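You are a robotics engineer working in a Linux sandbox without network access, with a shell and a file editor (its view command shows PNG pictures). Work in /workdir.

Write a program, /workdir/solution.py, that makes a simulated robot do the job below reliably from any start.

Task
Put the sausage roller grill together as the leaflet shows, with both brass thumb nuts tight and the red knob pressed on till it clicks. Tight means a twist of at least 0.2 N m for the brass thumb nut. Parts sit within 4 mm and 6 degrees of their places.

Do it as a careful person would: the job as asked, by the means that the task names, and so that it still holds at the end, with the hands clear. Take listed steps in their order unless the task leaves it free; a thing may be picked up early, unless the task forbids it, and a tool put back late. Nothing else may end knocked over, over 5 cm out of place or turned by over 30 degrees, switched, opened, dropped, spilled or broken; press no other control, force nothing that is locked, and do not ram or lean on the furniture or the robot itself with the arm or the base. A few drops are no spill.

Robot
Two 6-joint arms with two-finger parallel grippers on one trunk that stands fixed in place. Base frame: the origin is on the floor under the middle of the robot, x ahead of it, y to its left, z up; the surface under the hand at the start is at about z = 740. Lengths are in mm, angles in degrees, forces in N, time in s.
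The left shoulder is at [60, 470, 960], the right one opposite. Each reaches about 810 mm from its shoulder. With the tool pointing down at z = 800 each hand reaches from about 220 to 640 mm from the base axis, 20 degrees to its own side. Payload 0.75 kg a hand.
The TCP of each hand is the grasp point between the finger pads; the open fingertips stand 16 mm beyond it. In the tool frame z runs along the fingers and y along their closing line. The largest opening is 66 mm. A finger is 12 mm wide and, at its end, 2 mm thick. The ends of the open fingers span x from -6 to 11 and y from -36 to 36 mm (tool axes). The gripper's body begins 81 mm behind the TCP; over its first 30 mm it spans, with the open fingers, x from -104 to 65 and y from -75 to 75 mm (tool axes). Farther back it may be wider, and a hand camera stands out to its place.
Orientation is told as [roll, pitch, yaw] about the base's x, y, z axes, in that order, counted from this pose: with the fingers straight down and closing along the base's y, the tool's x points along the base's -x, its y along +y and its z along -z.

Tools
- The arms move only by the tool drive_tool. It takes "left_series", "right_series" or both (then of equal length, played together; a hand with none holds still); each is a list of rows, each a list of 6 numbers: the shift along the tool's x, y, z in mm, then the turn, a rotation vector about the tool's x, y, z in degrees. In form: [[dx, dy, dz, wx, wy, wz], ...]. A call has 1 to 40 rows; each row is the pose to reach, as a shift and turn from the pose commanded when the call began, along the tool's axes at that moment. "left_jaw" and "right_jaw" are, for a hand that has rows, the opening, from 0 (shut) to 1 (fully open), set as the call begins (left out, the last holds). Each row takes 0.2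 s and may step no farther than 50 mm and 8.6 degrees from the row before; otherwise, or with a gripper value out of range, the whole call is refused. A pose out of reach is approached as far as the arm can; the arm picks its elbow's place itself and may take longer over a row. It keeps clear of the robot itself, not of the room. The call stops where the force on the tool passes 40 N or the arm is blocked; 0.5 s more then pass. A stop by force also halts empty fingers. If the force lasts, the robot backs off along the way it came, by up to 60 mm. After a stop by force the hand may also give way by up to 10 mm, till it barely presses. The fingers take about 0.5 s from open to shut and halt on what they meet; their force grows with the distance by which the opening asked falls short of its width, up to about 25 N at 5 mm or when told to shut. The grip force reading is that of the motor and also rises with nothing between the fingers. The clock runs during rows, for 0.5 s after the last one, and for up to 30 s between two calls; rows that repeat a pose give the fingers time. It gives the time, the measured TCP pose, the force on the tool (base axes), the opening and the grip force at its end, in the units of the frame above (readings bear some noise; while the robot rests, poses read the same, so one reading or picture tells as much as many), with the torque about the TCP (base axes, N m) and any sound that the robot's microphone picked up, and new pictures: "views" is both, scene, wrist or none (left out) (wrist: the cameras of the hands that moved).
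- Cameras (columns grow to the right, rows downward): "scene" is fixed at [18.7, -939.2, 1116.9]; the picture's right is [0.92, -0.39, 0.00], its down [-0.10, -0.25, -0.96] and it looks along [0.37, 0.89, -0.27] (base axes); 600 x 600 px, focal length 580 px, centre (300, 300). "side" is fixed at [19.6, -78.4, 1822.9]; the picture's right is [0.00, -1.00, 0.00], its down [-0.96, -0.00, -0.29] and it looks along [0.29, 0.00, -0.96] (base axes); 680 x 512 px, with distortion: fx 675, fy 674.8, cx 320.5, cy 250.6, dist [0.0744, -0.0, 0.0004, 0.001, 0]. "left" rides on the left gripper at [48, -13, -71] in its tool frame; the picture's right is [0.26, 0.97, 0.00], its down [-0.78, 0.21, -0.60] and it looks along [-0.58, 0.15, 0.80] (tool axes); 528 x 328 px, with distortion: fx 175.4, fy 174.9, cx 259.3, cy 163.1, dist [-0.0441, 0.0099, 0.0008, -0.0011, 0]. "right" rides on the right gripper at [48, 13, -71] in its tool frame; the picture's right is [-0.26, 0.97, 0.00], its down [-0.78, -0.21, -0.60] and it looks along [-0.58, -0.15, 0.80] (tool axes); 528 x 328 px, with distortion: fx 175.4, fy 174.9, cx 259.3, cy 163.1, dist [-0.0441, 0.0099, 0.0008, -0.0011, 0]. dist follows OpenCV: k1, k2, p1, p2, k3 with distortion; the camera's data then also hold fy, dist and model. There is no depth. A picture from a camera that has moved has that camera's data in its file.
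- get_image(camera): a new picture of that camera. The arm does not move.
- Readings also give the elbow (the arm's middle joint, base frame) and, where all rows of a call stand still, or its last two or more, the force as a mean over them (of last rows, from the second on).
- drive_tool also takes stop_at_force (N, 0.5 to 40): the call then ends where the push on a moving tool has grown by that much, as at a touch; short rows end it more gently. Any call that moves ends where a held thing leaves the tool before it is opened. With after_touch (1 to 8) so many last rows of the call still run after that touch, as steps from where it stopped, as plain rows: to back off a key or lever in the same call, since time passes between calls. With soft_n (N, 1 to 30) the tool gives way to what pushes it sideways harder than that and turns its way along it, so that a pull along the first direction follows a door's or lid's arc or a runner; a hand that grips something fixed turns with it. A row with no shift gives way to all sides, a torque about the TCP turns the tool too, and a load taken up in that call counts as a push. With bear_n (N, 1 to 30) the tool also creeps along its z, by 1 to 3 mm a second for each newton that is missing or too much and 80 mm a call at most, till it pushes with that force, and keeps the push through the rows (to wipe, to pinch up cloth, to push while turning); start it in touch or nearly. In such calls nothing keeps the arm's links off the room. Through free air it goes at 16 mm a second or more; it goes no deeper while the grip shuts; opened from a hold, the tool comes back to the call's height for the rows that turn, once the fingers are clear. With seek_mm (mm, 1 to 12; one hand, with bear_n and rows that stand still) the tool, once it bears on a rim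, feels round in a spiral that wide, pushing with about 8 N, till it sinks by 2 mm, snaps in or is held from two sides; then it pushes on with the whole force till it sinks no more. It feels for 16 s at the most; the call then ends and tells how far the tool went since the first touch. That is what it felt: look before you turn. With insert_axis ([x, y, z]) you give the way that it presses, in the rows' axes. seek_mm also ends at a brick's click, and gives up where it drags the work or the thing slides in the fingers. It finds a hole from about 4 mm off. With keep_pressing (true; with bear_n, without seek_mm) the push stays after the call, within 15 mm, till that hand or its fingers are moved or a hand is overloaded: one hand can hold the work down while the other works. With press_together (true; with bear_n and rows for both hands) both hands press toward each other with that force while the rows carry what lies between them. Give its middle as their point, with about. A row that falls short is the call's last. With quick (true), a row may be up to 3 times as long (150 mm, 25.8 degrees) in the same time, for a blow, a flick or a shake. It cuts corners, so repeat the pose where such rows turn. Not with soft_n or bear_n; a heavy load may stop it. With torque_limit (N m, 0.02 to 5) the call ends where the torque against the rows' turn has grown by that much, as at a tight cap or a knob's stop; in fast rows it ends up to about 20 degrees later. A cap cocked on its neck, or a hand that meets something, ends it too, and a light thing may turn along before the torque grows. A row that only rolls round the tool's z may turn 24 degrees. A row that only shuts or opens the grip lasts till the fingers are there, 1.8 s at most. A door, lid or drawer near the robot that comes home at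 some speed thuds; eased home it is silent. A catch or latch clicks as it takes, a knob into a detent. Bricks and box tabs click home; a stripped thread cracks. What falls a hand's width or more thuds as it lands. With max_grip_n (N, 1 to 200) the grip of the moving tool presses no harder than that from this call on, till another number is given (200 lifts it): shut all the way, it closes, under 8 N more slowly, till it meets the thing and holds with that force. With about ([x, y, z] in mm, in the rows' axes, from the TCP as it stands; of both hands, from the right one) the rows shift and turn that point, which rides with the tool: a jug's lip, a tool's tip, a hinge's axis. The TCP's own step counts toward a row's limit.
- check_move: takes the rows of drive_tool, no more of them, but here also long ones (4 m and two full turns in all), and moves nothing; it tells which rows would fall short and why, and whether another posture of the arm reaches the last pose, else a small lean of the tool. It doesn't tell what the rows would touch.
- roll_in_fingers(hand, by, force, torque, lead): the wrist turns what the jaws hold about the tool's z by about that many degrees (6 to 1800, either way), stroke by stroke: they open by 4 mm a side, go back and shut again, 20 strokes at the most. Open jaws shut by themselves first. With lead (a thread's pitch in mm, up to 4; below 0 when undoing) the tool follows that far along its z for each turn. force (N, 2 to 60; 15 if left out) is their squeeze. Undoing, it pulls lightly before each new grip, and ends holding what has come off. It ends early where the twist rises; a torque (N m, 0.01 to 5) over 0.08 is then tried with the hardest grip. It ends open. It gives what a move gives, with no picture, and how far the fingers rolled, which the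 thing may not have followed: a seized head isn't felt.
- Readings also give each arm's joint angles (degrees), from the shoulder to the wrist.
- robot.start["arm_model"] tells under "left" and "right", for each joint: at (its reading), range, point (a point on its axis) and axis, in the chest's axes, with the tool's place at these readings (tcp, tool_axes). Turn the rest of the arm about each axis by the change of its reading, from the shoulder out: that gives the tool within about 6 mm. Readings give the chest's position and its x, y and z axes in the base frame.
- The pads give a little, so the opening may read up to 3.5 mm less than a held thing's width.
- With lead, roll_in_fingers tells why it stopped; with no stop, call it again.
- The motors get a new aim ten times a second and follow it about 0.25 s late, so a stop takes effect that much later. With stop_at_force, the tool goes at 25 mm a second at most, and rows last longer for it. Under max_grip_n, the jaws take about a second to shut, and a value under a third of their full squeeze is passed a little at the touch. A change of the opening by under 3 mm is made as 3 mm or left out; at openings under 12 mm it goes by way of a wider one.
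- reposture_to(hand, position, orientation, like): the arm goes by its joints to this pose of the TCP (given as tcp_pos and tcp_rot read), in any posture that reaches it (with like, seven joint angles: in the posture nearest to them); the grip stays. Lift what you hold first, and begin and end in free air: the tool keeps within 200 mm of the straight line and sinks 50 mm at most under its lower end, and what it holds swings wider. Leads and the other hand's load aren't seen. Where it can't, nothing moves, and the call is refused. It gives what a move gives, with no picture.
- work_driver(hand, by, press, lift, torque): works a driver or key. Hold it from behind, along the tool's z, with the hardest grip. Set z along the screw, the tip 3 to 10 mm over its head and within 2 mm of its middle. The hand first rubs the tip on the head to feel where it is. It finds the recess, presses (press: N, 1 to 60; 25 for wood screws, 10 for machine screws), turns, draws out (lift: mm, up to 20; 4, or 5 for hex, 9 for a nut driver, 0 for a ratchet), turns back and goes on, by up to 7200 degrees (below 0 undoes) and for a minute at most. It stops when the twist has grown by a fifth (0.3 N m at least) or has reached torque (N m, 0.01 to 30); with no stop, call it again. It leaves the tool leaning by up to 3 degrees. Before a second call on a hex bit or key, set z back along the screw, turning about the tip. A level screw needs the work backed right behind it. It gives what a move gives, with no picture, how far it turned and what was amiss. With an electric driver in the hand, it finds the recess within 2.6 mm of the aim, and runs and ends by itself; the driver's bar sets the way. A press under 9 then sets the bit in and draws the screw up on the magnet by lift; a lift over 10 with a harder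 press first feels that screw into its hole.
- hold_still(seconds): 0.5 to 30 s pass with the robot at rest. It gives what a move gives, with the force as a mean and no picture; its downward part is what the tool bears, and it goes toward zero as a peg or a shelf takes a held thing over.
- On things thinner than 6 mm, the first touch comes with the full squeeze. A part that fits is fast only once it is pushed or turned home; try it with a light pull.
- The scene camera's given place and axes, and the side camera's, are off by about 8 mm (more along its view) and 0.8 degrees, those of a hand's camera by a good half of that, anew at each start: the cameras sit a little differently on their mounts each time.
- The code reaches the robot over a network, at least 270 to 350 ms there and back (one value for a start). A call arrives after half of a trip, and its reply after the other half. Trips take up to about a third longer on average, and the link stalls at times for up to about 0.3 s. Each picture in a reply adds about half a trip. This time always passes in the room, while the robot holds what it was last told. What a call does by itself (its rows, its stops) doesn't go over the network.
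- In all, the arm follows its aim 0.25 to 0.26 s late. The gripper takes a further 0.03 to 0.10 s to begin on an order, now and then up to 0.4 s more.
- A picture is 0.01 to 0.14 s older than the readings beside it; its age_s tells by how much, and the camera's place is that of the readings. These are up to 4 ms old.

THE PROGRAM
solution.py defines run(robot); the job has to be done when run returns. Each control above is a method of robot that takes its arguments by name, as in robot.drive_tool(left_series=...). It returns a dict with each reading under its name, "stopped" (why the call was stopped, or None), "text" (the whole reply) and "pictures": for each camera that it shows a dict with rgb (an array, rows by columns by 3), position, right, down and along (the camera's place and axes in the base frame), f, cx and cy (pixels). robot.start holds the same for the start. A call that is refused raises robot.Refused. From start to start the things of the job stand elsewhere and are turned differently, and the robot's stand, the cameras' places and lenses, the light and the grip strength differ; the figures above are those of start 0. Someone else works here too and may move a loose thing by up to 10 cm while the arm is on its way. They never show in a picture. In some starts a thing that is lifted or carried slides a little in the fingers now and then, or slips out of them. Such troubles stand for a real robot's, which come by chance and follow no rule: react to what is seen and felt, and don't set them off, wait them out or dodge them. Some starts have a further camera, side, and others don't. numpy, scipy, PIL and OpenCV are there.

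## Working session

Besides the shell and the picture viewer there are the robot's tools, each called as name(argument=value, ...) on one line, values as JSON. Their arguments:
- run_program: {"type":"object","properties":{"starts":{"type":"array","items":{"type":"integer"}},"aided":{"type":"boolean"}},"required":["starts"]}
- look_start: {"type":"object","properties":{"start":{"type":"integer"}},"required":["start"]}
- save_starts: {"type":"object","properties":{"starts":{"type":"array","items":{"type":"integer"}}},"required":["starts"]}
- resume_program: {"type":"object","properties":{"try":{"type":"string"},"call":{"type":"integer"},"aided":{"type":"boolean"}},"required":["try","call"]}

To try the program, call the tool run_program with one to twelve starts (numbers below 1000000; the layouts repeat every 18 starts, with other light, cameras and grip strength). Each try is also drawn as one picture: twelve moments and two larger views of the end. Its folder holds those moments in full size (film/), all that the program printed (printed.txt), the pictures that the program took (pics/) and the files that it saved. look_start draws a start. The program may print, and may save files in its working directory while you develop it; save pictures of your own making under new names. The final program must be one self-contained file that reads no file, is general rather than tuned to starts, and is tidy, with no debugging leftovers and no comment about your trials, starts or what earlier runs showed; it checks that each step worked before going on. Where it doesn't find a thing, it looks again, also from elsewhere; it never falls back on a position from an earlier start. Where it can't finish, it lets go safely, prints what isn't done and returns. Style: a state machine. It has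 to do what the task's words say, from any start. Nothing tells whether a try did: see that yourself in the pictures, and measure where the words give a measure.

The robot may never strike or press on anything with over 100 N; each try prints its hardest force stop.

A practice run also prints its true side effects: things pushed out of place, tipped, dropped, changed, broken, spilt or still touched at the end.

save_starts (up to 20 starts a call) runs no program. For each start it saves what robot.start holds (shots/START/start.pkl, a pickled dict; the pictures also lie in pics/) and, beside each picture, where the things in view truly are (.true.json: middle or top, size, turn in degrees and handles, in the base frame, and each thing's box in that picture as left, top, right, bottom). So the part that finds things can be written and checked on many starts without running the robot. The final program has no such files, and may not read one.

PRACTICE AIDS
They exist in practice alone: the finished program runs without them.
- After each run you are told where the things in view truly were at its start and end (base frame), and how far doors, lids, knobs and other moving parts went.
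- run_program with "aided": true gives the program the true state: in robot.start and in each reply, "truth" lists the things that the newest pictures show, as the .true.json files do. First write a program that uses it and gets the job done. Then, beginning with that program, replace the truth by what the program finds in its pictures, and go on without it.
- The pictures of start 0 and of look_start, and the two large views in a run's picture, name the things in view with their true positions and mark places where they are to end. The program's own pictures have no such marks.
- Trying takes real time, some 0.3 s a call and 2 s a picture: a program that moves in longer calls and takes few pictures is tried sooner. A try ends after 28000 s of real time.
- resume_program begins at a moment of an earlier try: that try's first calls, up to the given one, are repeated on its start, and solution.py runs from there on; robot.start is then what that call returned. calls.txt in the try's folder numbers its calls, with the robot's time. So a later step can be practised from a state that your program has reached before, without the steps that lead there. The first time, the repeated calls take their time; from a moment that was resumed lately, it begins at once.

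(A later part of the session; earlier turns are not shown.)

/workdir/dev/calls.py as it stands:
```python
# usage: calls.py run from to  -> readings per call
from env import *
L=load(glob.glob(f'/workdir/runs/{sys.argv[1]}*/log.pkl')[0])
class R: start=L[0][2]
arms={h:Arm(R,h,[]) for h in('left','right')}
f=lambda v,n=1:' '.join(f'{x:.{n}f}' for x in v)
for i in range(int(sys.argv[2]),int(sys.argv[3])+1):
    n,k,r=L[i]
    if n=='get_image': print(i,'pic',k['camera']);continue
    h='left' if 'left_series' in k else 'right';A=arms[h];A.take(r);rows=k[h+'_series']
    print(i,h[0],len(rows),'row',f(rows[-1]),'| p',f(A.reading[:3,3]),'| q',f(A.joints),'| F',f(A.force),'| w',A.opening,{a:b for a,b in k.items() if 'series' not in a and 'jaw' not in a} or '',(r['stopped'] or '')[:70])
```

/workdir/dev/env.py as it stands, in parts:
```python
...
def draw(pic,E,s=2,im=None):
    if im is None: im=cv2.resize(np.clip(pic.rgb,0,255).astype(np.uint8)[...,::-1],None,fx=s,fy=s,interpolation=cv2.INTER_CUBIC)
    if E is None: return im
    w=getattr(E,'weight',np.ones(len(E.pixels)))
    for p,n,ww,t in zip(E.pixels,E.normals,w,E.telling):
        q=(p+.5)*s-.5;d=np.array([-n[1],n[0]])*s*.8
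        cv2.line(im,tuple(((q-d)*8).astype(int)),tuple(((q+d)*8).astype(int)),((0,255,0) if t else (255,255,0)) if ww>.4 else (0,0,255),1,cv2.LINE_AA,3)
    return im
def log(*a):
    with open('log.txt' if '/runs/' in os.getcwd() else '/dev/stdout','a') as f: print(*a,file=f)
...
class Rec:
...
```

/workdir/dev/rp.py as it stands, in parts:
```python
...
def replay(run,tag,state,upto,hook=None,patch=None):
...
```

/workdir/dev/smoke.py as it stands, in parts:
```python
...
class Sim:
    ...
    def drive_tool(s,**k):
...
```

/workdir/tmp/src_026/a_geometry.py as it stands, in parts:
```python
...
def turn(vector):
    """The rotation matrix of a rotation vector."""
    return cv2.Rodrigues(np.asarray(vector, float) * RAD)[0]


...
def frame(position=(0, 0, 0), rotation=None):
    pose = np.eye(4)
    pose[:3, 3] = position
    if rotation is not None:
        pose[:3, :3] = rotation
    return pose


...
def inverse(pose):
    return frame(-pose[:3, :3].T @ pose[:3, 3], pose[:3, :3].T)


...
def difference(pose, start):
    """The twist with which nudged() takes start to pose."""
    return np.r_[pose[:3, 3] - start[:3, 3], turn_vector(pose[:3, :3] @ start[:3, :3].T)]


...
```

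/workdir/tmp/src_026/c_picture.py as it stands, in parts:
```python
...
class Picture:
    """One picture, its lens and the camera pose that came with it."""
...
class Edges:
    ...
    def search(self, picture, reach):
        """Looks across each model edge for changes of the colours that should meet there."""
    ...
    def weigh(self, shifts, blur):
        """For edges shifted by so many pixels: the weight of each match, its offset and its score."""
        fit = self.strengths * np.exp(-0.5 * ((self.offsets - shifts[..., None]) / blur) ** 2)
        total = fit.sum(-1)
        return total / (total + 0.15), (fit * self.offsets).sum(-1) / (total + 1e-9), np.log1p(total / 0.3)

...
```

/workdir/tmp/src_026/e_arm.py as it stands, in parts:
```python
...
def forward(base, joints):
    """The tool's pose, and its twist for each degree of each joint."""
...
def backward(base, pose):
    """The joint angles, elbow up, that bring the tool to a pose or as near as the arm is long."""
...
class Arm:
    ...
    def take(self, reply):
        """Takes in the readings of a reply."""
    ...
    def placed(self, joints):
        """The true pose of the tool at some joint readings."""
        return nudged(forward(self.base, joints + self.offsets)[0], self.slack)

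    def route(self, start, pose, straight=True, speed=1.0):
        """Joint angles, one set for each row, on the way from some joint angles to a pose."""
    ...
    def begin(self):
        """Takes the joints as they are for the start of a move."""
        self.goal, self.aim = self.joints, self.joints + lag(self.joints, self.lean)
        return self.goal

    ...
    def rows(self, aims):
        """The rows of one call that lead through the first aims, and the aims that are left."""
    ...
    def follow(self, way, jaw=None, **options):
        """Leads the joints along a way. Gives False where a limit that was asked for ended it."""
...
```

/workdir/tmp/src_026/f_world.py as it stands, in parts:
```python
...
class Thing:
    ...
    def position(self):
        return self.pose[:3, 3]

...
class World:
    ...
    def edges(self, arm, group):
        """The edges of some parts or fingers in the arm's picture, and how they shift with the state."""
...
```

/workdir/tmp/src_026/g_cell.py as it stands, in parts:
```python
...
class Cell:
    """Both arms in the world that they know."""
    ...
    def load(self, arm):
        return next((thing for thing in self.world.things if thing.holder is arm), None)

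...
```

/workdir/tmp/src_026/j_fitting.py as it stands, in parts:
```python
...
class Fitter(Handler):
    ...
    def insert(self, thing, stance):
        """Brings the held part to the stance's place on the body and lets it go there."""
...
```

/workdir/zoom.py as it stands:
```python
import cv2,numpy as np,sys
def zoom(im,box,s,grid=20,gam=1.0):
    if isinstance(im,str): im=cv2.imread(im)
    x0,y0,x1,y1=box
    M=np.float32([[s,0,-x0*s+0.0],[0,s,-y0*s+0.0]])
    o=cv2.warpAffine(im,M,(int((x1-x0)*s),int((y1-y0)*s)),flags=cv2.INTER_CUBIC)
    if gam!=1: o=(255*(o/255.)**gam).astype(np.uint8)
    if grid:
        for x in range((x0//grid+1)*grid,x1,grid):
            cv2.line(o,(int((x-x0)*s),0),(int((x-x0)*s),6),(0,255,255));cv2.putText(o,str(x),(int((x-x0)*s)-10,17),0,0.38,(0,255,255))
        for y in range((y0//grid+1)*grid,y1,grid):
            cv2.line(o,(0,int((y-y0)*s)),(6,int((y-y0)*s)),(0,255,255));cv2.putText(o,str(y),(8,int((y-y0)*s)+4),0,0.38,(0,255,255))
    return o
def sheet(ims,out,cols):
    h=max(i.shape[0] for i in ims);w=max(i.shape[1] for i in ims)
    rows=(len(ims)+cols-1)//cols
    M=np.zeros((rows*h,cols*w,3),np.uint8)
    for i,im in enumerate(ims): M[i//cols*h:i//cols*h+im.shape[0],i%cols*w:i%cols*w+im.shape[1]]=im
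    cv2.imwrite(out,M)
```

```bash
cd /workdir; export OMP_NUM_THREADS=1 OPENBLAS_NUM_THREADS=1; cd dev; echo 47; python calls.py 026_start47 206 216; echo 20; python calls.py 026_start20 214 224; echo 21; python calls.py 026_start21 74 84; grep -B8 "call 82" ../runs/026_start21/log.txt | cut -c1-200
```

```text
47
206 pic right
207 l 21 row -269.6 -111.7 231.7 18.2 14.8 -103.5 | p 575.1 251.1 819.6 | q -17.3 57.0 -34.0 -18.6 61.1 -97.6 | F 1.5 0.2 2.5 | w 38.0  
208 pic left
209 l 3 row 1.9 -1.7 26.2 0.5 0.6 0.4 | p 574.3 242.0 791.6 | q -18.0 60.3 -34.4 -20.0 58.5 -96.1 | F -7.6 2.7 2.3 | w 38.0  
210 pic left
211 l 3 row -2.8 4.9 16.7 -0.1 -0.7 -0.8 | p 575.0 238.2 778.4 | q -18.5 61.6 -34.3 -20.0 56.4 -96.6 | F 1.7 0.5 2.5 | w 38.0  
212 l 2 row 6.7 -4.0 -14.2 1.3 0.4 0.5 | p 572.0 238.2 776.9 | q -18.6 61.3 -33.6 -19.9 56.2 -96.7 | F 12.3 -3.8 -4.6 | w 38.0  
213 l 2 row 3.0 -5.4 -4.0 0.9 0.3 0.3 | p 576.8 236.6 782.6 | q -18.6 61.3 -34.5 -19.8 56.4 -97.0 | F 2.2 0.2 -3.5 | w 38.0  
214 l 2 row -13.1 12.9 19.6 -2.9 -0.7 -0.5 | p 569.2 238.8 772.5 | q -18.6 61.9 -33.7 -20.0 56.8 -96.3 | F -8.7 3.0 2.9 | w 38.0  
215 l 3 row 0.0 0.0 0.0 0.0 0.0 0.0 | p 569.1 239.2 772.4 | q -18.5 61.9 -33.7 -20.0 56.9 -96.4 | F -9.1 3.2 1.8 | w 46.0  
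216 l 3 row 3.2 -6.0 -59.5 1.5 0.1 -0.0 | p 572.6 256.1 816.0 | q -16.7 56.7 -32.6 -19.4 60.5 -96.5 | F 10.4 -3.8 -4.1 | w 46.0  
20
214 pic left
215 l 15 row -284.7 -101.7 20.1 -9.4 -1.4 -3.4 | p 569.4 185.5 831.9 | q -24.1 53.3 -27.8 -20.8 46.6 -97.8 | F 1.5 -0.8 2.7 | w 39.0  
216 pic left
217 l 3 row 0.1 0.9 32.4 0.2 -0.1 0.0 | p 570.9 176.2 795.0 | q -25.1 58.4 -30.0 -20.8 44.5 -97.8 | F -7.9 4.2 2.2 | w 39.0  
218 pic left
219 l 3 row 1.4 -0.4 11.2 0.4 0.2 0.6 | p 572.1 170.3 785.8 | q -25.6 59.8 -30.8 -20.9 43.5 -97.5 | F -7.9 4.3 2.1 | w 39.0  
220 l 2 row -3.7 -2.5 -0.3 0.2 -0.1 -0.4 | p 575.7 171.3 786.5 | q -25.4 60.1 -31.5 -20.9 43.5 -97.6 | F -9.5 4.0 1.3 | w 39.0  
221 l 2 row 8.0 0.3 -9.9 0.4 0.4 0.6 | p 570.9 167.0 784.3 | q -25.9 60.2 -31.1 -20.9 43.5 -97.7 | F 9.5 -5.7 -3.2 | w 39.0  
222 l 2 row -6.5 -3.8 -2.7 0.3 -0.1 -1.3 | p 575.1 175.4 783.6 | q -25.0 60.2 -31.0 -21.1 43.5 -97.9 | F 6.1 -3.5 -4.2 | w 39.0  
223 l 3 row 0.0 0.0 0.0 0.0 0.0 0.0 | p 574.8 175.7 783.5 | q -25.0 60.1 -30.8 -21.1 43.4 -98.0 | F 9.7 -4.1 -4.9 | w 47.0  
224 l 3 row 0.1 -0.5 -44.7 -0.2 -0.2 0.6 | p 568.4 189.3 824.8 | q -24.0 53.7 -27.2 -20.3 46.2 -97.9 | F 10.6 -4.5 -3.8 | w 47.0  
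21
74 r 15 row 401.3 6.8 -176.6 0.7 8.3 73.2 | p 329.3 -425.8 1041.2 | q 12.7 -5.2 9.8 -4.6 85.1 -1.8 | F 5.8 1.1 1.1 | w 32.6  
75 l 21 row -219.5 -132.5 228.4 16.8 15.9 -103.1 | p 515.1 240.1 806.4 | q -19.4 50.1 -17.4 -24.1 54.1 -96.8 | F 2.6 -1.0 2.5 | w 38.9  
76 pic left
77 l 3 row 1.6 -10.6 23.1 1.5 0.7 0.1 | p 519.3 233.9 780.4 | q -19.8 53.6 -18.2 -25.5 51.0 -95.7 | F -7.3 3.5 3.5 | w 38.9  
78 pic left
79 l 3 row 2.4 -2.3 13.5 0.4 -0.0 -0.3 | p 525.2 227.7 773.2 | q -20.3 55.2 -19.6 -25.8 49.6 -96.2 | F -7.3 4.4 8.2 | w 38.6  
80 l 2 row -4.1 7.2 6.8 -1.0 -0.7 0.9 | p 526.2 227.0 772.7 | q -20.4 55.2 -19.6 -25.6 49.3 -95.5 | F 2.0 -0.1 12.6 | w 38.6  
81 l 2 row -1.6 5.3 3.8 -1.1 -0.3 -0.9 | p 526.0 227.0 772.6 | q -20.4 55.2 -19.6 -25.5 49.2 -95.6 | F 2.3 1.5 14.6 | w 38.9  
82 l 2 row -0.9 4.4 3.8 -0.9 -0.0 -0.6 | p 525.6 226.7 772.7 | q -20.3 55.2 -19.4 -26.2 49.2 -95.7 | F 10.4 -1.3 14.4 | w 40.0  
83 l 3 row 0.0 0.0 0.0 0.0 0.0 0.0 | p 522.9 226.4 772.5 | q -20.4 55.0 -19.1 -26.2 49.4 -95.9 | F 4.0 -0.1 16.7 | w 47.8  
84 l 3 row 3.7 -5.2 -58.2 1.5 0.4 0.4 | p 514.9 241.3 797.5 | q -19.3 51.5 -18.2 -23.8 54.6 -97.4 | F 8.4 -2.9 -3.8 | w 47.9  
== fetch roller 1 130.5 call 73
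plan [('l', 20, [-0.0, -16.0, 9.0]), ('l', 35, [-0.0, -16.0, 9.0])]
      ODD roller 0.24/77
      track roller 0 0.75/118 41.2 [ 0.1 -0.4  0.   0.   0.   0.1]
      track roller 1 0.75/118 41.1 [ 0.1 -0.6  0.   0.   0.   0.1]
      ODD roller 0.08/53
      track roller 0 0.74/140 47.5 [-0.  -0.1  0.1  0.   0.  -0. ]
TROUBLE in fetch: the fingers did not get to the roller
checkpoint trouble82 call 82
== recover roller 1 150.0 call 82
```

```bash
cd /workdir/dev; cat fr.py; cat base0.py | head -70
```

```text
from kin import *
def ik(c,T,q):
    q=q.copy()
    for _ in range(30):
        P,A,K=c(q);J=np.c_[np.cross(A,K[:3,3]-P)*RAD,A].T;e=difference(T,K)
        q+=np.clip(np.linalg.solve(J.T@J+1e-3*np.eye(6),J.T@e),-10,10)
    return q
def replay(path,h):
    L=load(path);c=Chain(L[0][2],h);cmd=read_pose(L[0][2],h);prev=None;out=[]
    for n,k,r in L[1:]:
        if n=='reposture_to' and k['hand']==h:
            cmd=frame(k['position'],Rotation.from_euler('xyz',k['orientation'],degrees=True).as_matrix()@DOWN)
        elif h+'_series' in k:
            row=np.array(k[h+'_series'][-1]);cmd=cmd@frame(row[:3],turn(row[3:]))
        else: continue
        q=np.array(r[h+'_joint angles'])[c.real];q=ik(c,read_pose(r,h),q);qc=ik(c,cmd,q)
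        out.append((n,k,r,cmd,q,qc))
    return out
if __name__=='__main__':
    prev=None
    for n,k,r,cmd,q,qc in replay(sys.argv[1],'right'):
        print(n[:3],q.round().astype(int),'mv',''.join('+' if x>.05 else '-' if x<-.05 else '0' for x in (q-prev if prev is not None else q*0)),qc-q,difference(read_pose(r,'right'),cmd)[:3].round(1),r['right_contact_force'],r['stopped'] or '');prev=q
import numpy as np, pickle, os, sys, time, cv2
from scipy.spatial.transform import Rotation as Rot
R0=np.diag([-1.,1,-1])
def mk(p,R):
    T=np.eye(4);T[:3,:3]=R;T[:3,3]=p;return T
def rpy(a): return Rot.from_euler('xyz',a,degrees=True).as_matrix()@R0
def pose(r,h): return mk(r[h+'_tcp_pos'],rpy(r[h+'_tcp_rot']))
def rv(v): return Rot.from_rotvec(v,degrees=True).as_matrix()
def torv(R): return Rot.from_matrix(R).as_rotvec(degrees=True)
def down(yaw=0,tilt=0,az=0):
    # tool leaning by tilt with tip pointing toward azimuth az
    a=np.radians(az)
    return rv(tilt*np.array([np.sin(a),-np.cos(a),0]))@rv([0,0,yaw])@R0
class Rec:
    def __init__(s,robot):
        s.r=robot;s.start=robot.start;s.Refused=robot.Refused;s.f=open('log.pkl','wb');pickle.dump(('start',{},robot.start),s.f)
    def __getattr__(s,n):
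        def f(**k):
            r=getattr(s.r,n)(**k);pickle.dump((n,k,r),s.f);s.f.flush();return r
        return f
def load(p):
    out=[];f=open(p,'rb')
    while True:
        try: out.append(pickle.load(f))
        except EOFError: return out
class H:
    def __init__(s,robot,h):
        s.robot=robot;s.h=h;s.r=robot.start;s.cmd=pose(s.r,h)
    def rep(s,T):
        a=Rot.from_matrix(T[:3,:3]@R0).as_euler('xyz',degrees=True)
        s.r=s.robot.reposture_to(hand=s.h,position=T[:3,3].tolist(),orientation=a.tolist());s.cmd=T.copy();return s.r
    def go(s,T,step=45,rstep=8,hold=0,**k):
        D=np.linalg.inv(s.cmd)@T;w=torv(D[:3,:3]);d=D[:3,3]
        n=int(max(1,np.ceil(np.linalg.norm(d)/step),np.ceil(np.linalg.norm(w)/rstep)))
        rows=[np.r_[d*i/n,w*i/n].tolist() for i in range(1,n+1)];rows+=[rows[-1]]*hold
        if 'jaw' in k: k[s.h+'_jaw']=k.pop('jaw')
        s.r=s.robot.drive_tool(**{s.h+'_series':rows},**k);s.cmd=T.copy();return s.r
    def show(s,tag=''):
        r=s.r;h=s.h
        print(tag,r['t'],r[h+'_tcp_pos'],r[h+'_tcp_rot'],'F',r[h+'_contact_force'],'w',r[h+'_gripper_width'],r[h+'_finger_force'],r['stopped'] or '')
    def pic(s): return s.robot.get_image(camera=s.h)['pictures'][s.h]
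```

```bash
cd /workdir/dev; export OMP_NUM_THREADS=1 OPENBLAS_NUM_THREADS=1; cat > fr2.py <<'E'
from env import *
def track(run):
    L=load(glob.glob(f'/workdir/runs/{run}*/log.pkl')[0])
    class R: start=L[0][2]
    arms={h:Arm(R,h,[]) for h in('left','right')}
    cmd={h:arms[h].reading.copy() for h in arms};valid={h:True for h in arms};out=[]
    for i,(n,k,r) in enumerate(L):
        if n!='drive_tool': continue
        h='left' if 'left_series' in k else 'right';A=arms[h];q0=A.joints.copy();A.take(r);rows=k[h+'_series']
        c0=backward(A.shoulder,cmd[h])
        path=[backward(A.shoulder,cmd[h]@frame(row[:3],turn(row[3:]))) for row in rows]
        cmd[h]=cmd[h]@frame(rows[-1][:3],turn(rows[-1][3:]))
        if r['stopped'] or 'bear_n' in k: valid[h]=False
        out.append(dict(i=i,h=h,q0=q0,q=A.joints.copy(),c0=c0,c=path[-1],path=np.array(path),valid=valid[h],F=A.force,w=A.opening,n=len(rows),k=k))
    return out
if __name__=='__main__':
    f=lambda v,n=2:' '.join(f'{x:6.{n}f}' for x in v)
    for o in track(sys.argv[1]):
        if int(sys.argv[2])<=o['i']<=int(sys.argv[3]):
            q=o['q'];print(o['i'],o['h'][0],o['n'],int(o['valid']),'dc',f((o['c']-o['c0'])[:5]),'dq',f((q-o['q0'])[:5]),'c-q',f((o['c']-q)[:5]),'mod',f(lag(q,-np.ones(6))[1:3]),f(lag(q,np.ones(6))[1:3]))
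E
python fr2.py 026_start47 205 216; python fr2.py 026_start20 214 224
```

```text
205 r 3 1 dc  -0.81  -4.93  -3.46  -0.38   6.33 dq  -0.69  -3.06  -2.88  -0.42   6.16 c-q  -0.14  -1.80   0.16  -0.22  -0.16 mod  -1.95  -0.88  -0.35  -0.19
207 l 21 1 dc  -5.12  62.48 -43.21 -21.95 -22.74 dq  -5.37  61.81 -43.28 -21.20 -22.42 c-q   0.11   0.65  -0.37   0.19   0.19 mod  -1.97  -0.84  -0.36  -0.17
209 l 3 1 dc  -0.76   2.95  -0.52  -1.01  -3.14 dq  -0.66   3.30  -0.43  -1.39  -2.51 c-q   0.01   0.30  -0.46   0.57  -0.44 mod  -1.98  -0.83  -0.36  -0.17
211 l 3 1 dc  -0.60   1.24   1.00   0.36  -2.07 dq  -0.50   1.32   0.16   0.06  -2.14 c-q  -0.09   0.22   0.37   0.87  -0.37 mod  -1.98  -0.82  -0.36  -0.16
212 l 2 1 dc  -0.11  -1.72   0.24   0.00   0.01 dq  -0.14  -0.22   0.71   0.11  -0.21 c-q  -0.05  -1.28  -0.10   0.77  -0.14 mod  -1.97  -0.81  -0.36  -0.16
213 l 2 1 dc  -0.00  -0.00  -0.96  -0.00   0.00 dq  -0.01  -0.09  -0.97   0.11   0.20 c-q  -0.04  -1.19  -0.09   0.66  -0.35 mod  -1.98  -0.82  -0.36  -0.16
214 l 2 1 dc   0.39   1.84   1.10  -0.30   0.26 dq   0.05   0.62   0.81  -0.21   0.43 c-q   0.29   0.03   0.20   0.57  -0.51 mod  -1.97  -0.81  -0.36  -0.16
215 l 3 1 dc   0.00   0.00   0.00   0.00   0.00 dq   0.04   0.01  -0.00  -0.01   0.08 c-q   0.25   0.02   0.21   0.58  -0.59 mod  -1.97  -0.81  -0.36  -0.16
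216 l 3 1 dc   1.53  -6.60   0.79   1.06   4.41 dq   1.83  -5.21   1.08   0.60   3.60 c-q  -0.05  -1.37  -0.09   1.04   0.22 mod  -1.96  -0.83  -0.35  -0.17
215 l 15 1 dc  33.45  -0.27  14.12 -26.57  -0.48 dq  33.43  -2.72  14.65 -27.14  -0.52 c-q  -0.15   0.61   0.42   0.24  -0.35 mod  -1.91  -0.83  -0.34  -0.17
217 l 3 1 dc  -1.00   4.66  -2.70  -0.15  -2.30 dq  -0.95   5.05  -2.19   0.01  -2.10 c-q  -0.20   0.22  -0.08   0.09  -0.55 mod  -1.94  -0.81  -0.35  -0.16
219 l 3 1 dc  -0.41   1.65  -1.10  -0.24  -1.02 dq  -0.52   1.49  -0.88  -0.15  -1.03 c-q  -0.09   0.39  -0.30   0.00  -0.53 mod  -1.95  -0.81  -0.35  -0.16
220 l 2 1 dc   0.42   0.16  -0.21   0.01  -0.00 dq   0.23   0.27  -0.62   0.04   0.03 c-q   0.10   0.27   0.12  -0.03  -0.57 mod  -1.95  -0.81  -0.35  -0.16
221 l 2 1 dc  -0.47  -1.70   1.01  -0.00   0.02 dq  -0.57   0.04   0.31  -0.00   0.03 c-q   0.20  -1.46   0.82  -0.03  -0.58 mod  -1.95  -0.81  -0.35  -0.16
222 l 2 1 dc   0.77  -0.15   0.09  -0.09  -0.04 dq   0.96   0.02   0.11  -0.23   0.01 c-q   0.02  -1.63   0.80   0.11  -0.63 mod  -1.95  -0.81  -0.35  -0.16
223 l 3 1 dc   0.00   0.00   0.00   0.00   0.00 dq   0.00  -0.08   0.19  -0.00  -0.13 c-q   0.01  -1.55   0.62   0.12  -0.50 mod  -1.95  -0.80  -0.35  -0.16
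224 l 3 1 dc   1.20  -6.61   4.03   0.70   3.02 dq   1.01  -6.39   3.63   0.80   2.75 c-q   0.20  -1.77   1.01   0.01  -0.23 mod  -1.91  -0.82  -0.33  -0.16
```

```bash
cd /workdir; cat > solution.py <<'E'
import sys;sys.path.insert(0,'/workdir/dev')
from env import *
def run(robot):
    robot=Rec(robot);C=Cell(robot);A=C.right
    def go(qs):
        rows,_=A.rows(qs);r=robot.drive_tool(right_series=rows);A.take(r)
    for name,q in (('A',np.array([20,45,-34,18,70,20.])),):
        pose=forward(A.shoulder,q)[0];log(name,pose[:3,3])
        A.follow(A.route(A.begin(),A.placed(q-[0,3,3,0,0,0]),False));A.follow(A.route(A.begin(),A.placed(q),False,0.2))
        for dither in (0,1):
            for j,steps in ((2,[.1]*10+[-.1]*16+[.1]*10),(1,[.1]*6+[-.5]*3+[-.1]*10+[.5]*3+[.1]*6),(4,[.1]*8+[-.1]*10)):
                out=[]
                for s in steps:
                    q0=A.joints.copy();aim=A.aim.copy();aim[j]+=s
                    go([aim+dither*np.array([0,0,0,0,0,2.]),aim])
                    out.append(A.joints-q0)
                out=np.array(out);log('dither',dither,'joint',j)
                log('   step',' '.join(f'{x:5.2f}' for x in steps))
                for k in (1,2,4): log('   q%d  '%k,' '.join(f'{x:5.2f}' for x in out[:,k]))
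E
```

```text
(no output)
```

run_program(starts=[47])

```text
start 47: the program ran to its end; ended at 205 s after 166 calls; force stops 0; side effects: none; picture: runs/027_start47/film.png
truly, at the start (base frame, mm): roller grill body middle [438.0, -54.0, 818.0], turned 26.0 degrees; grease pan middle [498.0, -295.0, 762.0], turned -90.0 degrees; steel roller middle [345.0, 215.0, 774.0], turned -90.0 degrees; steel roller middle [403.0, 215.0, 774.0], turned -90.0 degrees; steel roller middle [461.0, 215.0, 774.0], turned -90.0 degrees; steel roller middle [519.0, 215.0, 774.0], turned -90.0 degrees; steel roller middle [577.0, 215.0, 774.0], turned -90.0 degrees; black keeper bar middle [500.0, -412.0, 757.0], turned -90.0 degrees; black keeper bar middle [491.0, -463.0, 757.0], turned -90.0 degrees; brass thumb nut middle [320.0, -235.0, 760.0], turned -142.0 degrees; brass thumb nut middle [342.0, -320.0, 760.0], turned -90.0 degrees; red heat knob middle [345.0, -395.0, 763.0], turned -90.0 degrees; roller cradle middle [460.0, 215.0, 764.0], turned -90.0 degrees; blue prep board middle [460.0, -60.0, 746.0], turned -90.0 degrees
truly, at the end (base frame, mm): roller grill body middle [438.0, -54.0, 818.0], turned 26.0 degrees; grease pan middle [498.0, -295.0, 762.0], turned -90.0 degrees; steel roller middle [345.0, 215.0, 774.0], turned -90.0 degrees; steel roller middle [403.0, 215.0, 774.0], turned -90.0 degrees; steel roller middle [461.0, 215.0, 774.0], turned -90.0 degrees; steel roller middle [519.0, 215.0, 774.0], turned -90.0 degrees; steel roller middle [577.0, 215.0, 774.0], turned -90.0 degrees; black keeper bar middle [500.0, -412.0, 757.0], turned -90.0 degrees; black keeper bar middle [491.0, -463.0, 757.0], turned -90.0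 degrees; brass thumb nut middle [320.0, -235.0, 760.0], turned -142.0 degrees; brass thumb nut middle [342.0, -320.0, 760.0], turned -90.0 degrees; red heat knob middle [345.0, -395.0, 763.0], turned -90.0 degrees; blue prep board middle [460.0, -60.0, 746.0], turned -90.0 degrees; roller grill leaflet middle [768.0, -83.0, 873.0], turned -88.0 degrees; roller cradle middle [460.0, 215.0, 764.0], turned -90.0 degrees
```

```bash
cd /workdir; cat runs/027_start47/log.txt
```

```text
A [ 550.99 -229.55  930.77]
dither 0 joint 2
   step  0.10  0.10  0.10  0.10  0.10  0.10  0.10  0.10  0.10  0.10 -0.10 -0.10 -0.10 -0.10 -0.10 -0.10 -0.10 -0.10 -0.10 -0.10 -0.10 -0.10 -0.10 -0.10 -0.10 -0.10  0.10  0.10  0.10  0.10  0.10  0.10  0.10  0.10  0.10  0.10
   q1   -0.02  0.34  0.03  0.07 -0.01 -0.01 -0.03  0.06 -0.00  0.00 -0.01  0.07 -0.01 -0.01 -0.04  0.03  0.06 -0.00 -0.06  0.01  0.02  0.04  0.09 -0.05  0.01 -0.05 -0.04  0.13 -0.02  0.00 -0.07  0.00  0.01 -0.01  0.01  0.07
   q2    0.21  0.28  0.02 -0.12  0.06  0.37  0.17 -0.09  0.06  0.37  0.06 -0.14 -0.10 -0.05  0.05 -0.02 -0.53  0.01 -0.15 -0.02 -0.05 -0.09 -0.26  0.09 -0.45  0.08  0.08 -0.03  0.16  0.01  0.10  0.01 -0.01  0.06  0.02  0.40
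   q4   -0.18  0.39 -0.32  0.29 -0.05 -0.25 -0.25  0.14  0.07 -0.14 -0.05  0.19  0.29  0.05 -0.23  0.00  0.27 -0.03 -0.10 -0.12  0.03  0.26  0.07 -0.16  0.21 -0.36 -0.25 -0.09  0.15 -0.02  0.42 -0.02  0.00 -0.05 -0.03 -0.30
dither 0 joint 1
   step  0.10  0.10  0.10  0.10  0.10  0.10 -0.50 -0.50 -0.50 -0.10 -0.10 -0.10 -0.10 -0.10 -0.10 -0.10 -0.10 -0.10 -0.10  0.50  0.50  0.50  0.10  0.10  0.10  0.10  0.10  0.10
   q1   -0.02  0.03  0.01  0.00  0.01  0.37 -0.04  0.00 -0.06 -0.02 -0.07 -0.16 -0.01 -0.17 -0.04 -0.01 -0.44 -0.01 -0.00 -0.04 -0.01 -0.01  0.02  0.02  0.11  0.01 -0.01  0.36
   q2    0.05 -0.00  0.02  0.01  0.00 -0.06  0.08 -0.03  0.06 -0.02 -0.15  0.12 -0.03  0.06 -0.01 -0.08  0.12 -0.02 -0.10  0.24 -0.01  0.04 -0.04 -0.00 -0.05  0.02  0.06 -0.08
   q4   -0.03  0.31 -0.03 -0.02 -0.15  0.34 -0.28  0.17 -0.12  0.04 -0.03 -0.22  0.05  0.10  0.17  0.09 -0.44  0.16  0.20 -0.08 -0.09  0.06  0.02 -0.25  0.06 -0.03 -0.05  0.39
dither 0 joint 4
   step  0.10  0.10  0.10  0.10  0.10  0.10  0.10  0.10 -0.10 -0.10 -0.10 -0.10 -0.10 -0.10 -0.10 -0.10 -0.10 -0.10
   q1    0.08  0.03 -0.04 -0.01  0.00  0.00  0.01 -0.01  0.05  0.02  0.00  0.00  0.02  0.03 -0.00  0.01  0.04  0.02
   q2   -0.07 -0.05  0.11  0.12  0.02  0.01  0.01  0.06 -0.12  0.01  0.00 -0.00 -0.05 -0.05 -0.01  0.17 -0.08 -0.04
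   q4    0.08  0.02 -0.18 -0.10  0.27 -0.02  0.02 -0.08  0.18 -0.03  0.00  0.03  0.03  0.02  0.02 -0.72  0.37  0.02
dither 1 joint 2
   step  0.10  0.10  0.10  0.10  0.10  0.10  0.10  0.10  0.10  0.10 -0.10 -0.10 -0.10 -0.10 -0.10 -0.10 -0.10 -0.10 -0.10 -0.10 -0.10 -0.10 -0.10 -0.10 -0.10 -0.10  0.10  0.10  0.10  0.10  0.10  0.10  0.10  0.10  0.10  0.10
   q1   -0.08  0.10 -0.06  0.06  0.00  0.00  0.00  0.03  0.02  0.01 -0.02  0.05 -0.10  0.11 -0.01 -0.01  0.00 -0.02  0.04 -0.03  0.04  0.00  0.06 -0.01 -0.04  0.04  0.04 -0.05  0.02  0.03 -0.01 -0.09 -0.01  0.04 -0.03  0.05
   q2    0.14 -0.14  0.14 -0.11  0.35  0.02  0.05  0.08  0.12  0.05  0.01 -0.09  0.22 -0.24 -0.11  0.04 -0.06 -0.10 -0.07 -0.02 -0.24 -0.02 -0.17  0.00 -0.20 -0.09 -0.09  0.08 -0.04 -0.03  0.04  0.17  0.19  0.00  0.12  0.28
   q4   -0.44  0.17 -0.11  0.32 -0.37  0.05 -0.05  0.03 -0.07  0.14  0.16  0.07 -0.36  0.54 -0.02 -0.60  0.24 -0.23  0.12  0.03 -0.02  0.04 -0.07  0.10  0.07 -0.00 -0.04 -0.10  0.14  0.04 -0.06 -0.02 -0.05  0.35 -0.21 -0.24
dither 1 joint 1
   step  0.10  0.10  0.10  0.10  0.10  0.10 -0.50 -0.50 -0.50 -0.10 -0.10 -0.10 -0.10 -0.10 -0.10 -0.10 -0.10 -0.10 -0.10  0.50  0.50  0.50  0.10  0.10  0.10  0.10  0.10  0.10
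   q1   -0.03  0.01  0.06  0.05  0.21 -0.02 -0.03  0.05 -0.09 -0.07 -0.06 -0.27 -0.09 -0.04 -0.11 -0.07 -0.02 -0.11 -0.17 -0.04  0.02  0.02  0.02  0.00  0.08  0.18  0.04  0.19
   q2    0.10 -0.00 -0.09 -0.07 -0.01  0.06 -0.15 -0.13  0.18  0.11 -0.02  0.18 -0.05  0.01 -0.01 -0.06 -0.03  0.01  0.07  0.02 -0.12  0.08  0.05  0.12 -0.08  0.07 -0.02  0.01
   q4   -0.10  0.05  0.18  0.18  0.15 -0.42  0.49  0.05 -0.43 -0.10  0.23 -0.21 -0.04  0.03 -0.04  0.13  0.14 -0.09 -0.11  0.18 -0.19  0.09  0.06 -0.46  0.13  0.16  0.01 -0.17
dither 1 joint 4
   step  0.10  0.10  0.10  0.10  0.10  0.10  0.10  0.10 -0.10 -0.10 -0.10 -0.10 -0.10 -0.10 -0.10 -0.10 -0.10 -0.10
   q1    0.06  0.06  0.01  0.03  0.04  0.05  0.02  0.01  0.05 -0.05  0.01  0.03 -0.01  0.02 -0.03  0.00 -0.05  0.06
   q2   -0.09  0.01  0.02 -0.01 -0.04 -0.03 -0.02 -0.02 -0.07  0.09  0.00  0.09  0.05 -0.03  0.02  0.02  0.04 -0.12
   q4    0.20  0.28 -0.16  0.41 -0.04  0.14 -0.06  0.18  0.02 -0.28  0.05 -0.21 -0.09  0.07 -0.17 -0.14 -0.02 -0.19
```

```bash
cd /workdir/dev; export OMP_NUM_THREADS=1 OPENBLAS_NUM_THREADS=1; cat > t17.py <<'E'
from env import *
L=load(glob.glob('/workdir/runs/027*/log.pkl')[0])
class R: start=L[0][2]
A=Arm(R,'right',[])
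for i in list(range(3,24))+list(range(85,106)):
    n,k,r=L[i];A.take(r)
    print(i,r['right_joint angles'],r['right_tcp_pos'],r['right_tcp_rot'],(A.joints).round(2))
E
python t17.py
```

```text
3 [20.4, 34.2, 0.0, 66.6, 18.4, 69.7, 19.6] [552.4, -223.7, 931.3] [20.0, -2.1, -4.6] [ 20.42  45.37 -34.62  18.36  69.63  19.67]
4 [20.6, 34.5, 0.0, 66.8, 18.4, 70.2, 19.6] [549.1, -223.1, 926.3] [19.6, -1.2, -4.3] [ 20.59  45.71 -34.34  18.36  70.02  19.67]
5 [20.6, 34.5, 0.0, 66.9, 18.5, 69.8, 19.6] [550.0, -222.6, 926.2] [19.8, -1.4, -4.4] [ 20.57  45.74 -34.32  18.48  69.71  19.62]
6 [20.6, 34.5, 0.0, 66.9, 18.4, 70.0, 19.7] [549.6, -223.1, 925.9] [19.6, -1.2, -4.4] [ 20.57  45.81 -34.44  18.35  69.99  19.75]
7 [20.6, 34.5, 0.0, 66.9, 18.4, 70.0, 19.7] [549.5, -223.1, 925.7] [19.6, -1.2, -4.4] [ 20.58  45.8  -34.38  18.35  69.95  19.74]
8 [20.6, 34.5, 0.0, 67.2, 18.4, 69.7, 19.7] [548.8, -223.4, 923.8] [19.5, -1.1, -4.5] [ 20.6   45.78 -34.    18.31  69.69  19.79]
9 [20.6, 34.5, 0.0, 67.3, 18.4, 69.6, 19.7] [549.0, -223.4, 923.3] [19.6, -1.2, -4.5] [ 20.57  45.76 -33.84  18.4   69.44  19.67]
10 [20.6, 34.5, 0.0, 67.4, 18.4, 69.6, 19.7] [548.8, -223.4, 923.1] [19.5, -1.1, -4.5] [ 20.6   45.82 -33.92  18.32  69.59  19.76]
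11 [20.6, 34.6, 0.0, 67.4, 18.3, 69.7, 19.8] [548.4, -223.8, 922.7] [19.4, -1.0, -4.5] [ 20.59  45.81 -33.86  18.26  69.66  19.79]
12 [20.6, 34.6, 0.0, 67.8, 18.3, 69.6, 19.8] [547.3, -224.1, 920.7] [19.3, -0.8, -4.5] [ 20.6   45.81 -33.5   18.27  69.52  19.76]
13 [20.6, 34.6, 0.0, 67.8, 18.3, 69.6, 19.8] [547.2, -224.1, 920.5] [19.3, -0.8, -4.5] [ 20.61  45.8  -33.44  18.28  69.47  19.74]
14 [20.6, 34.6, 0.0, 67.8, 18.3, 69.6, 19.8] [547.1, -224.1, 920.5] [19.2, -0.7, -4.5] [ 20.63  45.87 -33.58  18.2   69.66  19.85]
15 [20.6, 34.6, 0.0, 67.6, 18.2, 69.9, 19.9] [546.6, -224.2, 921.1] [19.2, -0.5, -4.5] [ 20.61  45.86 -33.69  18.26  69.95  19.9 ]
16 [20.6, 34.6, 0.0, 67.6, 18.2, 70.0, 19.9] [546.6, -224.1, 921.4] [19.2, -0.5, -4.5] [ 20.62  45.86 -33.73  18.25  70.    19.93]
17 [20.6, 34.6, 0.0, 67.5, 18.2, 69.9, 19.9] [547.1, -223.9, 921.5] [19.2, -0.7, -4.6] [ 20.66  45.82 -33.68  18.16  69.77  20.02]
18 [20.6, 34.6, 0.0, 67.5, 18.2, 69.8, 19.9] [547.2, -223.9, 921.4] [19.2, -0.7, -4.6] [ 20.65  45.84 -33.71  18.17  69.77  20.02]
19 [20.6, 34.6, 0.0, 67.1, 18.2, 70.0, 19.9] [548.5, -223.5, 923.7] [19.3, -0.9, -4.5] [ 20.64  45.9  -34.24  18.16  70.04  19.98]
20 [20.6, 34.6, 0.0, 67.1, 18.2, 70.0, 19.9] [548.6, -223.4, 923.8] [19.4, -0.9, -4.5] [ 20.61  45.9  -34.23  18.26  70.01  19.92]
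21 [20.6, 34.6, 0.0, 66.8, 18.2, 70.0, 19.9] [549.5, -222.9, 925.3] [19.5, -1.2, -4.5] [ 20.64  45.83 -34.38  18.23  69.9   19.92]
22 [20.6, 34.6, 0.0, 66.8, 18.2, 69.9, 19.9] [549.9, -222.7, 925.3] [19.5, -1.3, -4.6] [ 20.67  45.84 -34.4   18.18  69.78  20.03]
23 [20.6, 34.6, 0.0, 66.8, 18.2, 69.9, 19.9] [550.0, -222.7, 925.4] [19.5, -1.3, -4.6] [ 20.66  45.86 -34.45  18.17  69.81  20.04]
85 [20.6, 34.8, 0.0, 67.2, 18.3, 69.7, 20.1] [548.5, -222.8, 921.4] [19.4, -0.9, -4.8] [ 20.69  45.97 -33.88  18.26  69.49  20.16]
86 [20.6, 34.8, 0.0, 67.3, 18.5, 69.7, 19.8] [548.4, -222.3, 921.5] [19.6, -0.8, -4.5] [ 20.65  46.07 -34.03  18.53  69.66  19.79]
87 [20.7, 34.8, 0.0, 67.3, 18.4, 69.7, 19.9] [548.3, -222.7, 921.2] [19.5, -0.8, -4.7] [ 20.66  46.01 -33.89  18.42  69.56  20.  ]
88 [20.7, 34.8, 0.0, 67.3, 18.3, 69.8, 20.0] [547.7, -223.1, 921.0] [19.3, -0.6, -4.6] [ 20.67  46.07 -34.    18.29  69.88  20.04]
89 [20.7, 34.8, 0.0, 67.6, 18.5, 69.6, 19.9] [547.4, -223.0, 919.3] [19.4, -0.6, -4.6] [ 20.66  46.07 -33.65  18.43  69.52  19.88]
90 [20.7, 34.8, 0.0, 67.6, 18.4, 69.7, 19.7] [547.2, -223.2, 919.1] [19.3, -0.6, -4.5] [ 20.67  46.07 -33.63  18.35  69.56  19.82]
91 [20.7, 34.8, 0.0, 67.7, 18.4, 69.5, 20.0] [547.2, -223.3, 918.8] [19.3, -0.5, -4.8] [ 20.66  46.07 -33.58  18.35  69.51  20.11]
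92 [20.7, 34.8, 0.0, 67.7, 18.6, 69.6, 19.7] [546.5, -222.8, 918.2] [19.4, -0.4, -4.5] [ 20.68  46.11 -33.5   18.53  69.54  19.78]
93 [20.7, 34.9, 0.0, 67.9, 18.5, 69.5, 19.9] [546.3, -223.2, 917.3] [19.3, -0.3, -4.7] [ 20.67  46.12 -33.38  18.46  69.47  19.98]
94 [20.6, 34.9, 0.0, 67.9, 18.7, 69.6, 19.5] [545.6, -223.1, 917.1] [19.4, -0.2, -4.3] [ 20.64  46.13 -33.33  18.65  69.61  19.52]
95 [20.6, 34.9, 0.0, 67.9, 18.4, 69.8, 20.0] [545.2, -223.9, 916.9] [19.1, 0.0, -4.7] [ 20.66  46.11 -33.32  18.37  69.77  20.09]
96 [20.6, 34.9, 0.0, 67.9, 18.4, 69.8, 20.3] [545.4, -224.0, 916.9] [19.1, 0.1, -4.9] [ 20.64  46.16 -33.41  18.38  69.84  20.3 ]
97 [20.6, 34.9, 0.0, 67.9, 18.5, 69.7, 19.8] [545.6, -223.5, 916.9] [19.3, -0.2, -4.6] [ 20.65  46.06 -33.2   18.52  69.48  19.84]
98 [20.6, 34.9, 0.0, 67.9, 18.5, 70.0, 20.0] [544.7, -223.7, 916.9] [19.1, 0.2, -4.6] [ 20.66  46.17 -33.44  18.44  70.02  20.05]
99 [20.6, 34.9, 0.0, 67.7, 18.4, 70.0, 19.8] [545.4, -223.9, 917.6] [19.1, 0.0, -4.5] [ 20.64  46.16 -33.55  18.37  70.    19.93]
100 [20.6, 34.9, 0.0, 67.7, 18.4, 69.5, 19.9] [547.3, -223.5, 917.7] [19.3, -0.5, -4.7] [ 20.63  46.15 -33.51  18.38  69.4   19.93]
101 [20.6, 34.9, 0.0, 67.7, 18.5, 69.7, 19.6] [546.7, -223.4, 918.0] [19.3, -0.4, -4.4] [ 20.63  46.16 -33.58  18.45  69.64  19.68]
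102 [20.6, 34.9, 0.0, 67.5, 18.5, 69.5, 19.9] [547.8, -222.8, 918.9] [19.5, -0.6, -4.7] [ 20.63  46.14 -33.67  18.53  69.41  19.9 ]
103 [20.6, 34.9, 0.0, 67.5, 18.5, 69.5, 20.1] [547.7, -223.0, 918.8] [19.4, -0.5, -4.8] [ 20.64  46.17 -33.74  18.45  69.53  20.08]
104 [20.6, 34.9, 0.0, 67.4, 18.4, 69.6, 19.9] [547.8, -223.3, 919.1] [19.3, -0.6, -4.7] [ 20.65  46.14 -33.76  18.32  69.56  20.02]
105 [20.6, 35.0, 0.0, 67.2, 18.4, 69.6, 19.9] [548.8, -222.8, 920.1] [19.4, -0.8, -4.7] [ 20.66  46.18 -34.    18.32  69.53  20.02]
```

```bash
cd /workdir/dev; export OMP_NUM_THREADS=1 OPENBLAS_NUM_THREADS=1; head -60 ../runs/026_start21/log.txt | cut -c1-140 | grep -v track; python rp.py 026_start21 roller1 fetch 2 1.6 76 78 2>&1 | tail -3
```

```text
== take_stock the pan 0.0 call 0
    spotted cradle [464. 214. 764.] 0.64/186
  located cradle [462. 211. 764.] -1 0 0.71/292
    spotted body [468. -64. 819.] 0.58/324
  located body [468. -63. 819.] -1 0 0.62/216
    spotted pan [ 491. -301.  761.] 0.73/142
  located pan [ 492. -299.  761.] -1 0 0.76/115
    spotted bar [ 453. -421.  757.] 0.78/88
  located bar [ 454. -420.  757.] -3 0 0.78/105
    spotted bar [ 492. -465.  757.] 0.76/108
  located bar [ 493. -465.  757.] -1 0 0.79/105
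    spotted knob [ 334. -369.  763.] 0.78/19
  located knob [ 334. -369.  763.] 0 0 0.85/40
    spotted nut [ 337. -320.  760.] 0.78/34
  located nut [ 337. -320.  760.] 0 0 0.84/39
    spotted nut [285. -82. 753.] 0.67/16
  located nut [285. -81. 753.] -93 91 0.70/32
== choose the pan 73.4 call 38
checkpoint thepan call 38
== fetch the pan 73.4 call 38
plan [('r', 0, [-105.0, 3.0, 20.0]), ('r', 0, [-105.0, 3.0, 20.0])]
  gripped pan 26.5 [-0.4 -0.4  0.4  0.1  0.2 -0.1]
== fit the pan 87.9 call 46
  steer [[2.4, -1.6, 2.2], [2.4, -0.5, 2.9], [1.5, -0.6, -0.6], [1.5, -1.7, -1.3]] 0.56/99
  steer [[-0.5, 0.5, 0.2], [-0.5, 1.0, 0.1], [-0.9, 1.0, -0.1], [-0.9, 0.5, -0.0]] 0.61/104
  lowered [[-0.4, -1.7, -6.8], [-0.4, -0.1, -7.6], [-1.8, -0.1, -8.6], [-1.8, -1.7, -7.9]] [-2.7 -2.2 -1.3]
  steer [[-0.7, 1.4, -1.8], [-0.7, 1.3, -2.1], [-0.5, 1.3, -1.1], [-0.5, 1.4, -0.7]] 0.67/134
  steer [[-0.7, 0.3, 1.8], [-0.7, 1.1, 1.4], [-1.3, 1.1, 2.2], [-1.3, 0.3, 2.6]] 0.65/128
  lowered [[-1.5, -0.1, -7.3], [-1.5, 0.9, -8.7], [-2.4, 0.9, -8.9], [-2.4, -0.1, -7.5]] [-2.3 -2.5  0.1]
  down [[-0.5, 1.2, 0.3], [-0.5, 0.8, 0.9], [-0.1, 0.8, 1.0], [-0.1, 1.2, 0.4]] [-0.1  2.1  2.9]
  released True [[-0.3, 0.9, -0.1], [-0.3, 0.1, 0.3], [0.4, 0.1, 0.3], [0.4, 0.9, -0.1]]
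checkpoint thepanin call 73
== fasten the pan 130.5 call 73
== check the pan 130.5 call 73
  checked [-1.5  0.5  0.1]
== choose roller 1 130.5 call 73
checkpoint roller1 call 73
== fetch roller 1 130.5 call 73
Trouble in fetch: the fingers did not get to the roller
end 91 get_image
```

View /workdir/tmp/a.png

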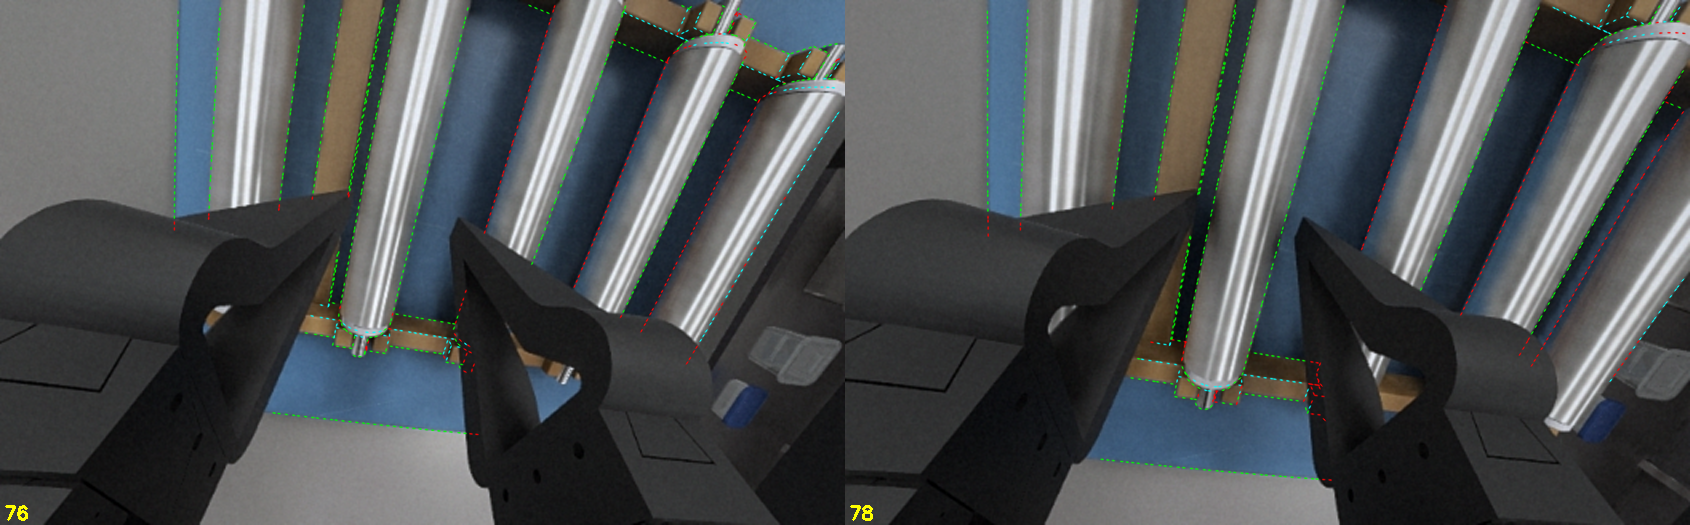

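```bash
cd /workdir/dev; export OMP_NUM_THREADS=1 OPENBLAS_NUM_THREADS=1; cat > t18.py <<'E'
from rp import *
env.log=lambda *a:None
ims=[]
def hook(C,arm,i):
    if i in want:
        W=C.world;E,_=W.edges(arm,[arm]);E.search(arm.picture,4);E.weight=E.weigh(np.zeros(len(E.points)),1.)[0]
        ims.append(draw(arm.picture,E,3)[250:700,400:1200])
        m0=inverse(Arm(arm.robot,arm.name,[]).reading)@Picture(arm.robot.start['pictures'][arm.name]).given
        print(i,'pose-reading',difference(arm.pose,arm.reading).round(1),'mount',difference(arm.mount,m0).round(1),'off',arm.offsets.round(1),'slack',arm.slack.round(1),'base',difference(arm.base,arm.shoulder).round(1),f'{arm.agreement:.2f}/{arm.seen:.0f}')
        print('   thing',C.thing.position.round(1),'tool',arm.pose[:3,3].round(1))
want=[76,78];replay('026_start21','roller1','fetch',82,hook)
want=range(40,48);replay('026_start36','thepan','fetch',48,hook)
sheet(ims,'/workdir/tmp/a.png',2)
E
python t18.py; python calls.py 026_start36 38 50
```

```text
76 pose-reading [ 1.2  2.4 13.7  0.4 -0.9 -2.1] mount [-0.7  2.6  6.2  0.1  0.1 -0.2] off [ 0.  -0.5 -0.4  0.2  0.9  1.9] slack [-0.3  0.1 -0.3  0.2  0.   0.1] base [ 0.4  1.9  6.9  0.2 -0.2  0. ] 0.16/148
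   thing [522.8 213.2 773.9] tool [516.3 242.5 820.1]
78 pose-reading [ 1.1  2.7 14.1  0.4 -0.9 -2.1] mount [-0.7  2.5  6.2  0.1  0.1 -0.2] off [ 0.  -0.6 -0.2  0.2  0.8  1.9] slack [-0.4  0.2 -0.   0.2  0.   0. ] base [ 0.4  2.   7.3  0.2 -0.2 -0. ] 0.17/149
   thing [522.7 213.2 774.1] tool [520.4 236.6 794.5]
Trouble in fetch: the fingers did not get to the roller
end 83 drive_tool
end 2 get_image
38 r 3 row -4.9 -6.2 -63.0 1.9 -0.8 -0.3 | p 549.3 -296.2 791.3 | q 18.6 57.6 -31.2 2.7 65.8 -71.5 | F 2.4 0.2 -5.0 | w 24.4  
39 r 17 row -200.7 170.1 -254.8 -0.2 -5.4 73.6 | p 393.2 -97.3 1057.5 | q 47.1 38.7 -49.8 2.7 97.0 32.0 | F 1.1 0.7 -3.9 | w 66.1  
40 pic right
41 r 7 row -5.2 -225.8 43.1 3.5 6.5 1.0 | p 460.1 -309.7 1001.5 | q 20.7 28.5 -23.0 2.4 88.4 6.2 | F 10.2 4.4 1.9 | w 66.1  
42 pic right
43 r 21 row -97.2 -22.2 196.1 -2.7 -1.5 105.4 | p 547.1 -301.8 812.0 | q 18.0 53.2 -27.2 3.1 63.8 107.5 | F 2.1 0.1 1.8 | w 16.2  
44 pic right
45 r 3 row 0.9 -4.8 32.0 -0.3 -0.6 0.3 | p 543.0 -299.8 779.8 | q 18.7 55.8 -25.2 2.1 59.2 109.0 | F 1.4 0.5 3.5 | w 16.2  
46 pic right
47 r 3 row -4.5 0.8 12.9 -0.0 0.5 -0.1 | p 544.8 -301.5 773.1 | q 18.3 56.5 -25.1 2.7 58.0 107.9 | F -0.2 1.4 14.2 | w 17.1  
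48 r 2 row 3.6 0.8 3.6 0.0 -0.0 -0.4 | p 546.4 -300.9 773.0 | q 18.3 56.7 -25.5 2.7 58.0 107.8 | F -10.4 -3.6 19.8 | w 17.4  
49 r 2 row -2.6 -7.4 8.9 1.4 -0.5 0.0 | p 546.6 -300.9 772.9 | q 18.3 56.7 -25.5 2.7 58.1 107.8 | F -4.6 -1.3 25.5 | w 17.1  
50 r 2 row -1.1 -3.7 6.1 0.8 -0.3 -0.0 | p 546.6 -300.9 772.9 | q 18.3 56.7 -25.4 2.8 57.9 107.7 | F -3.3 -1.5 30.9 | w 16.8  
```

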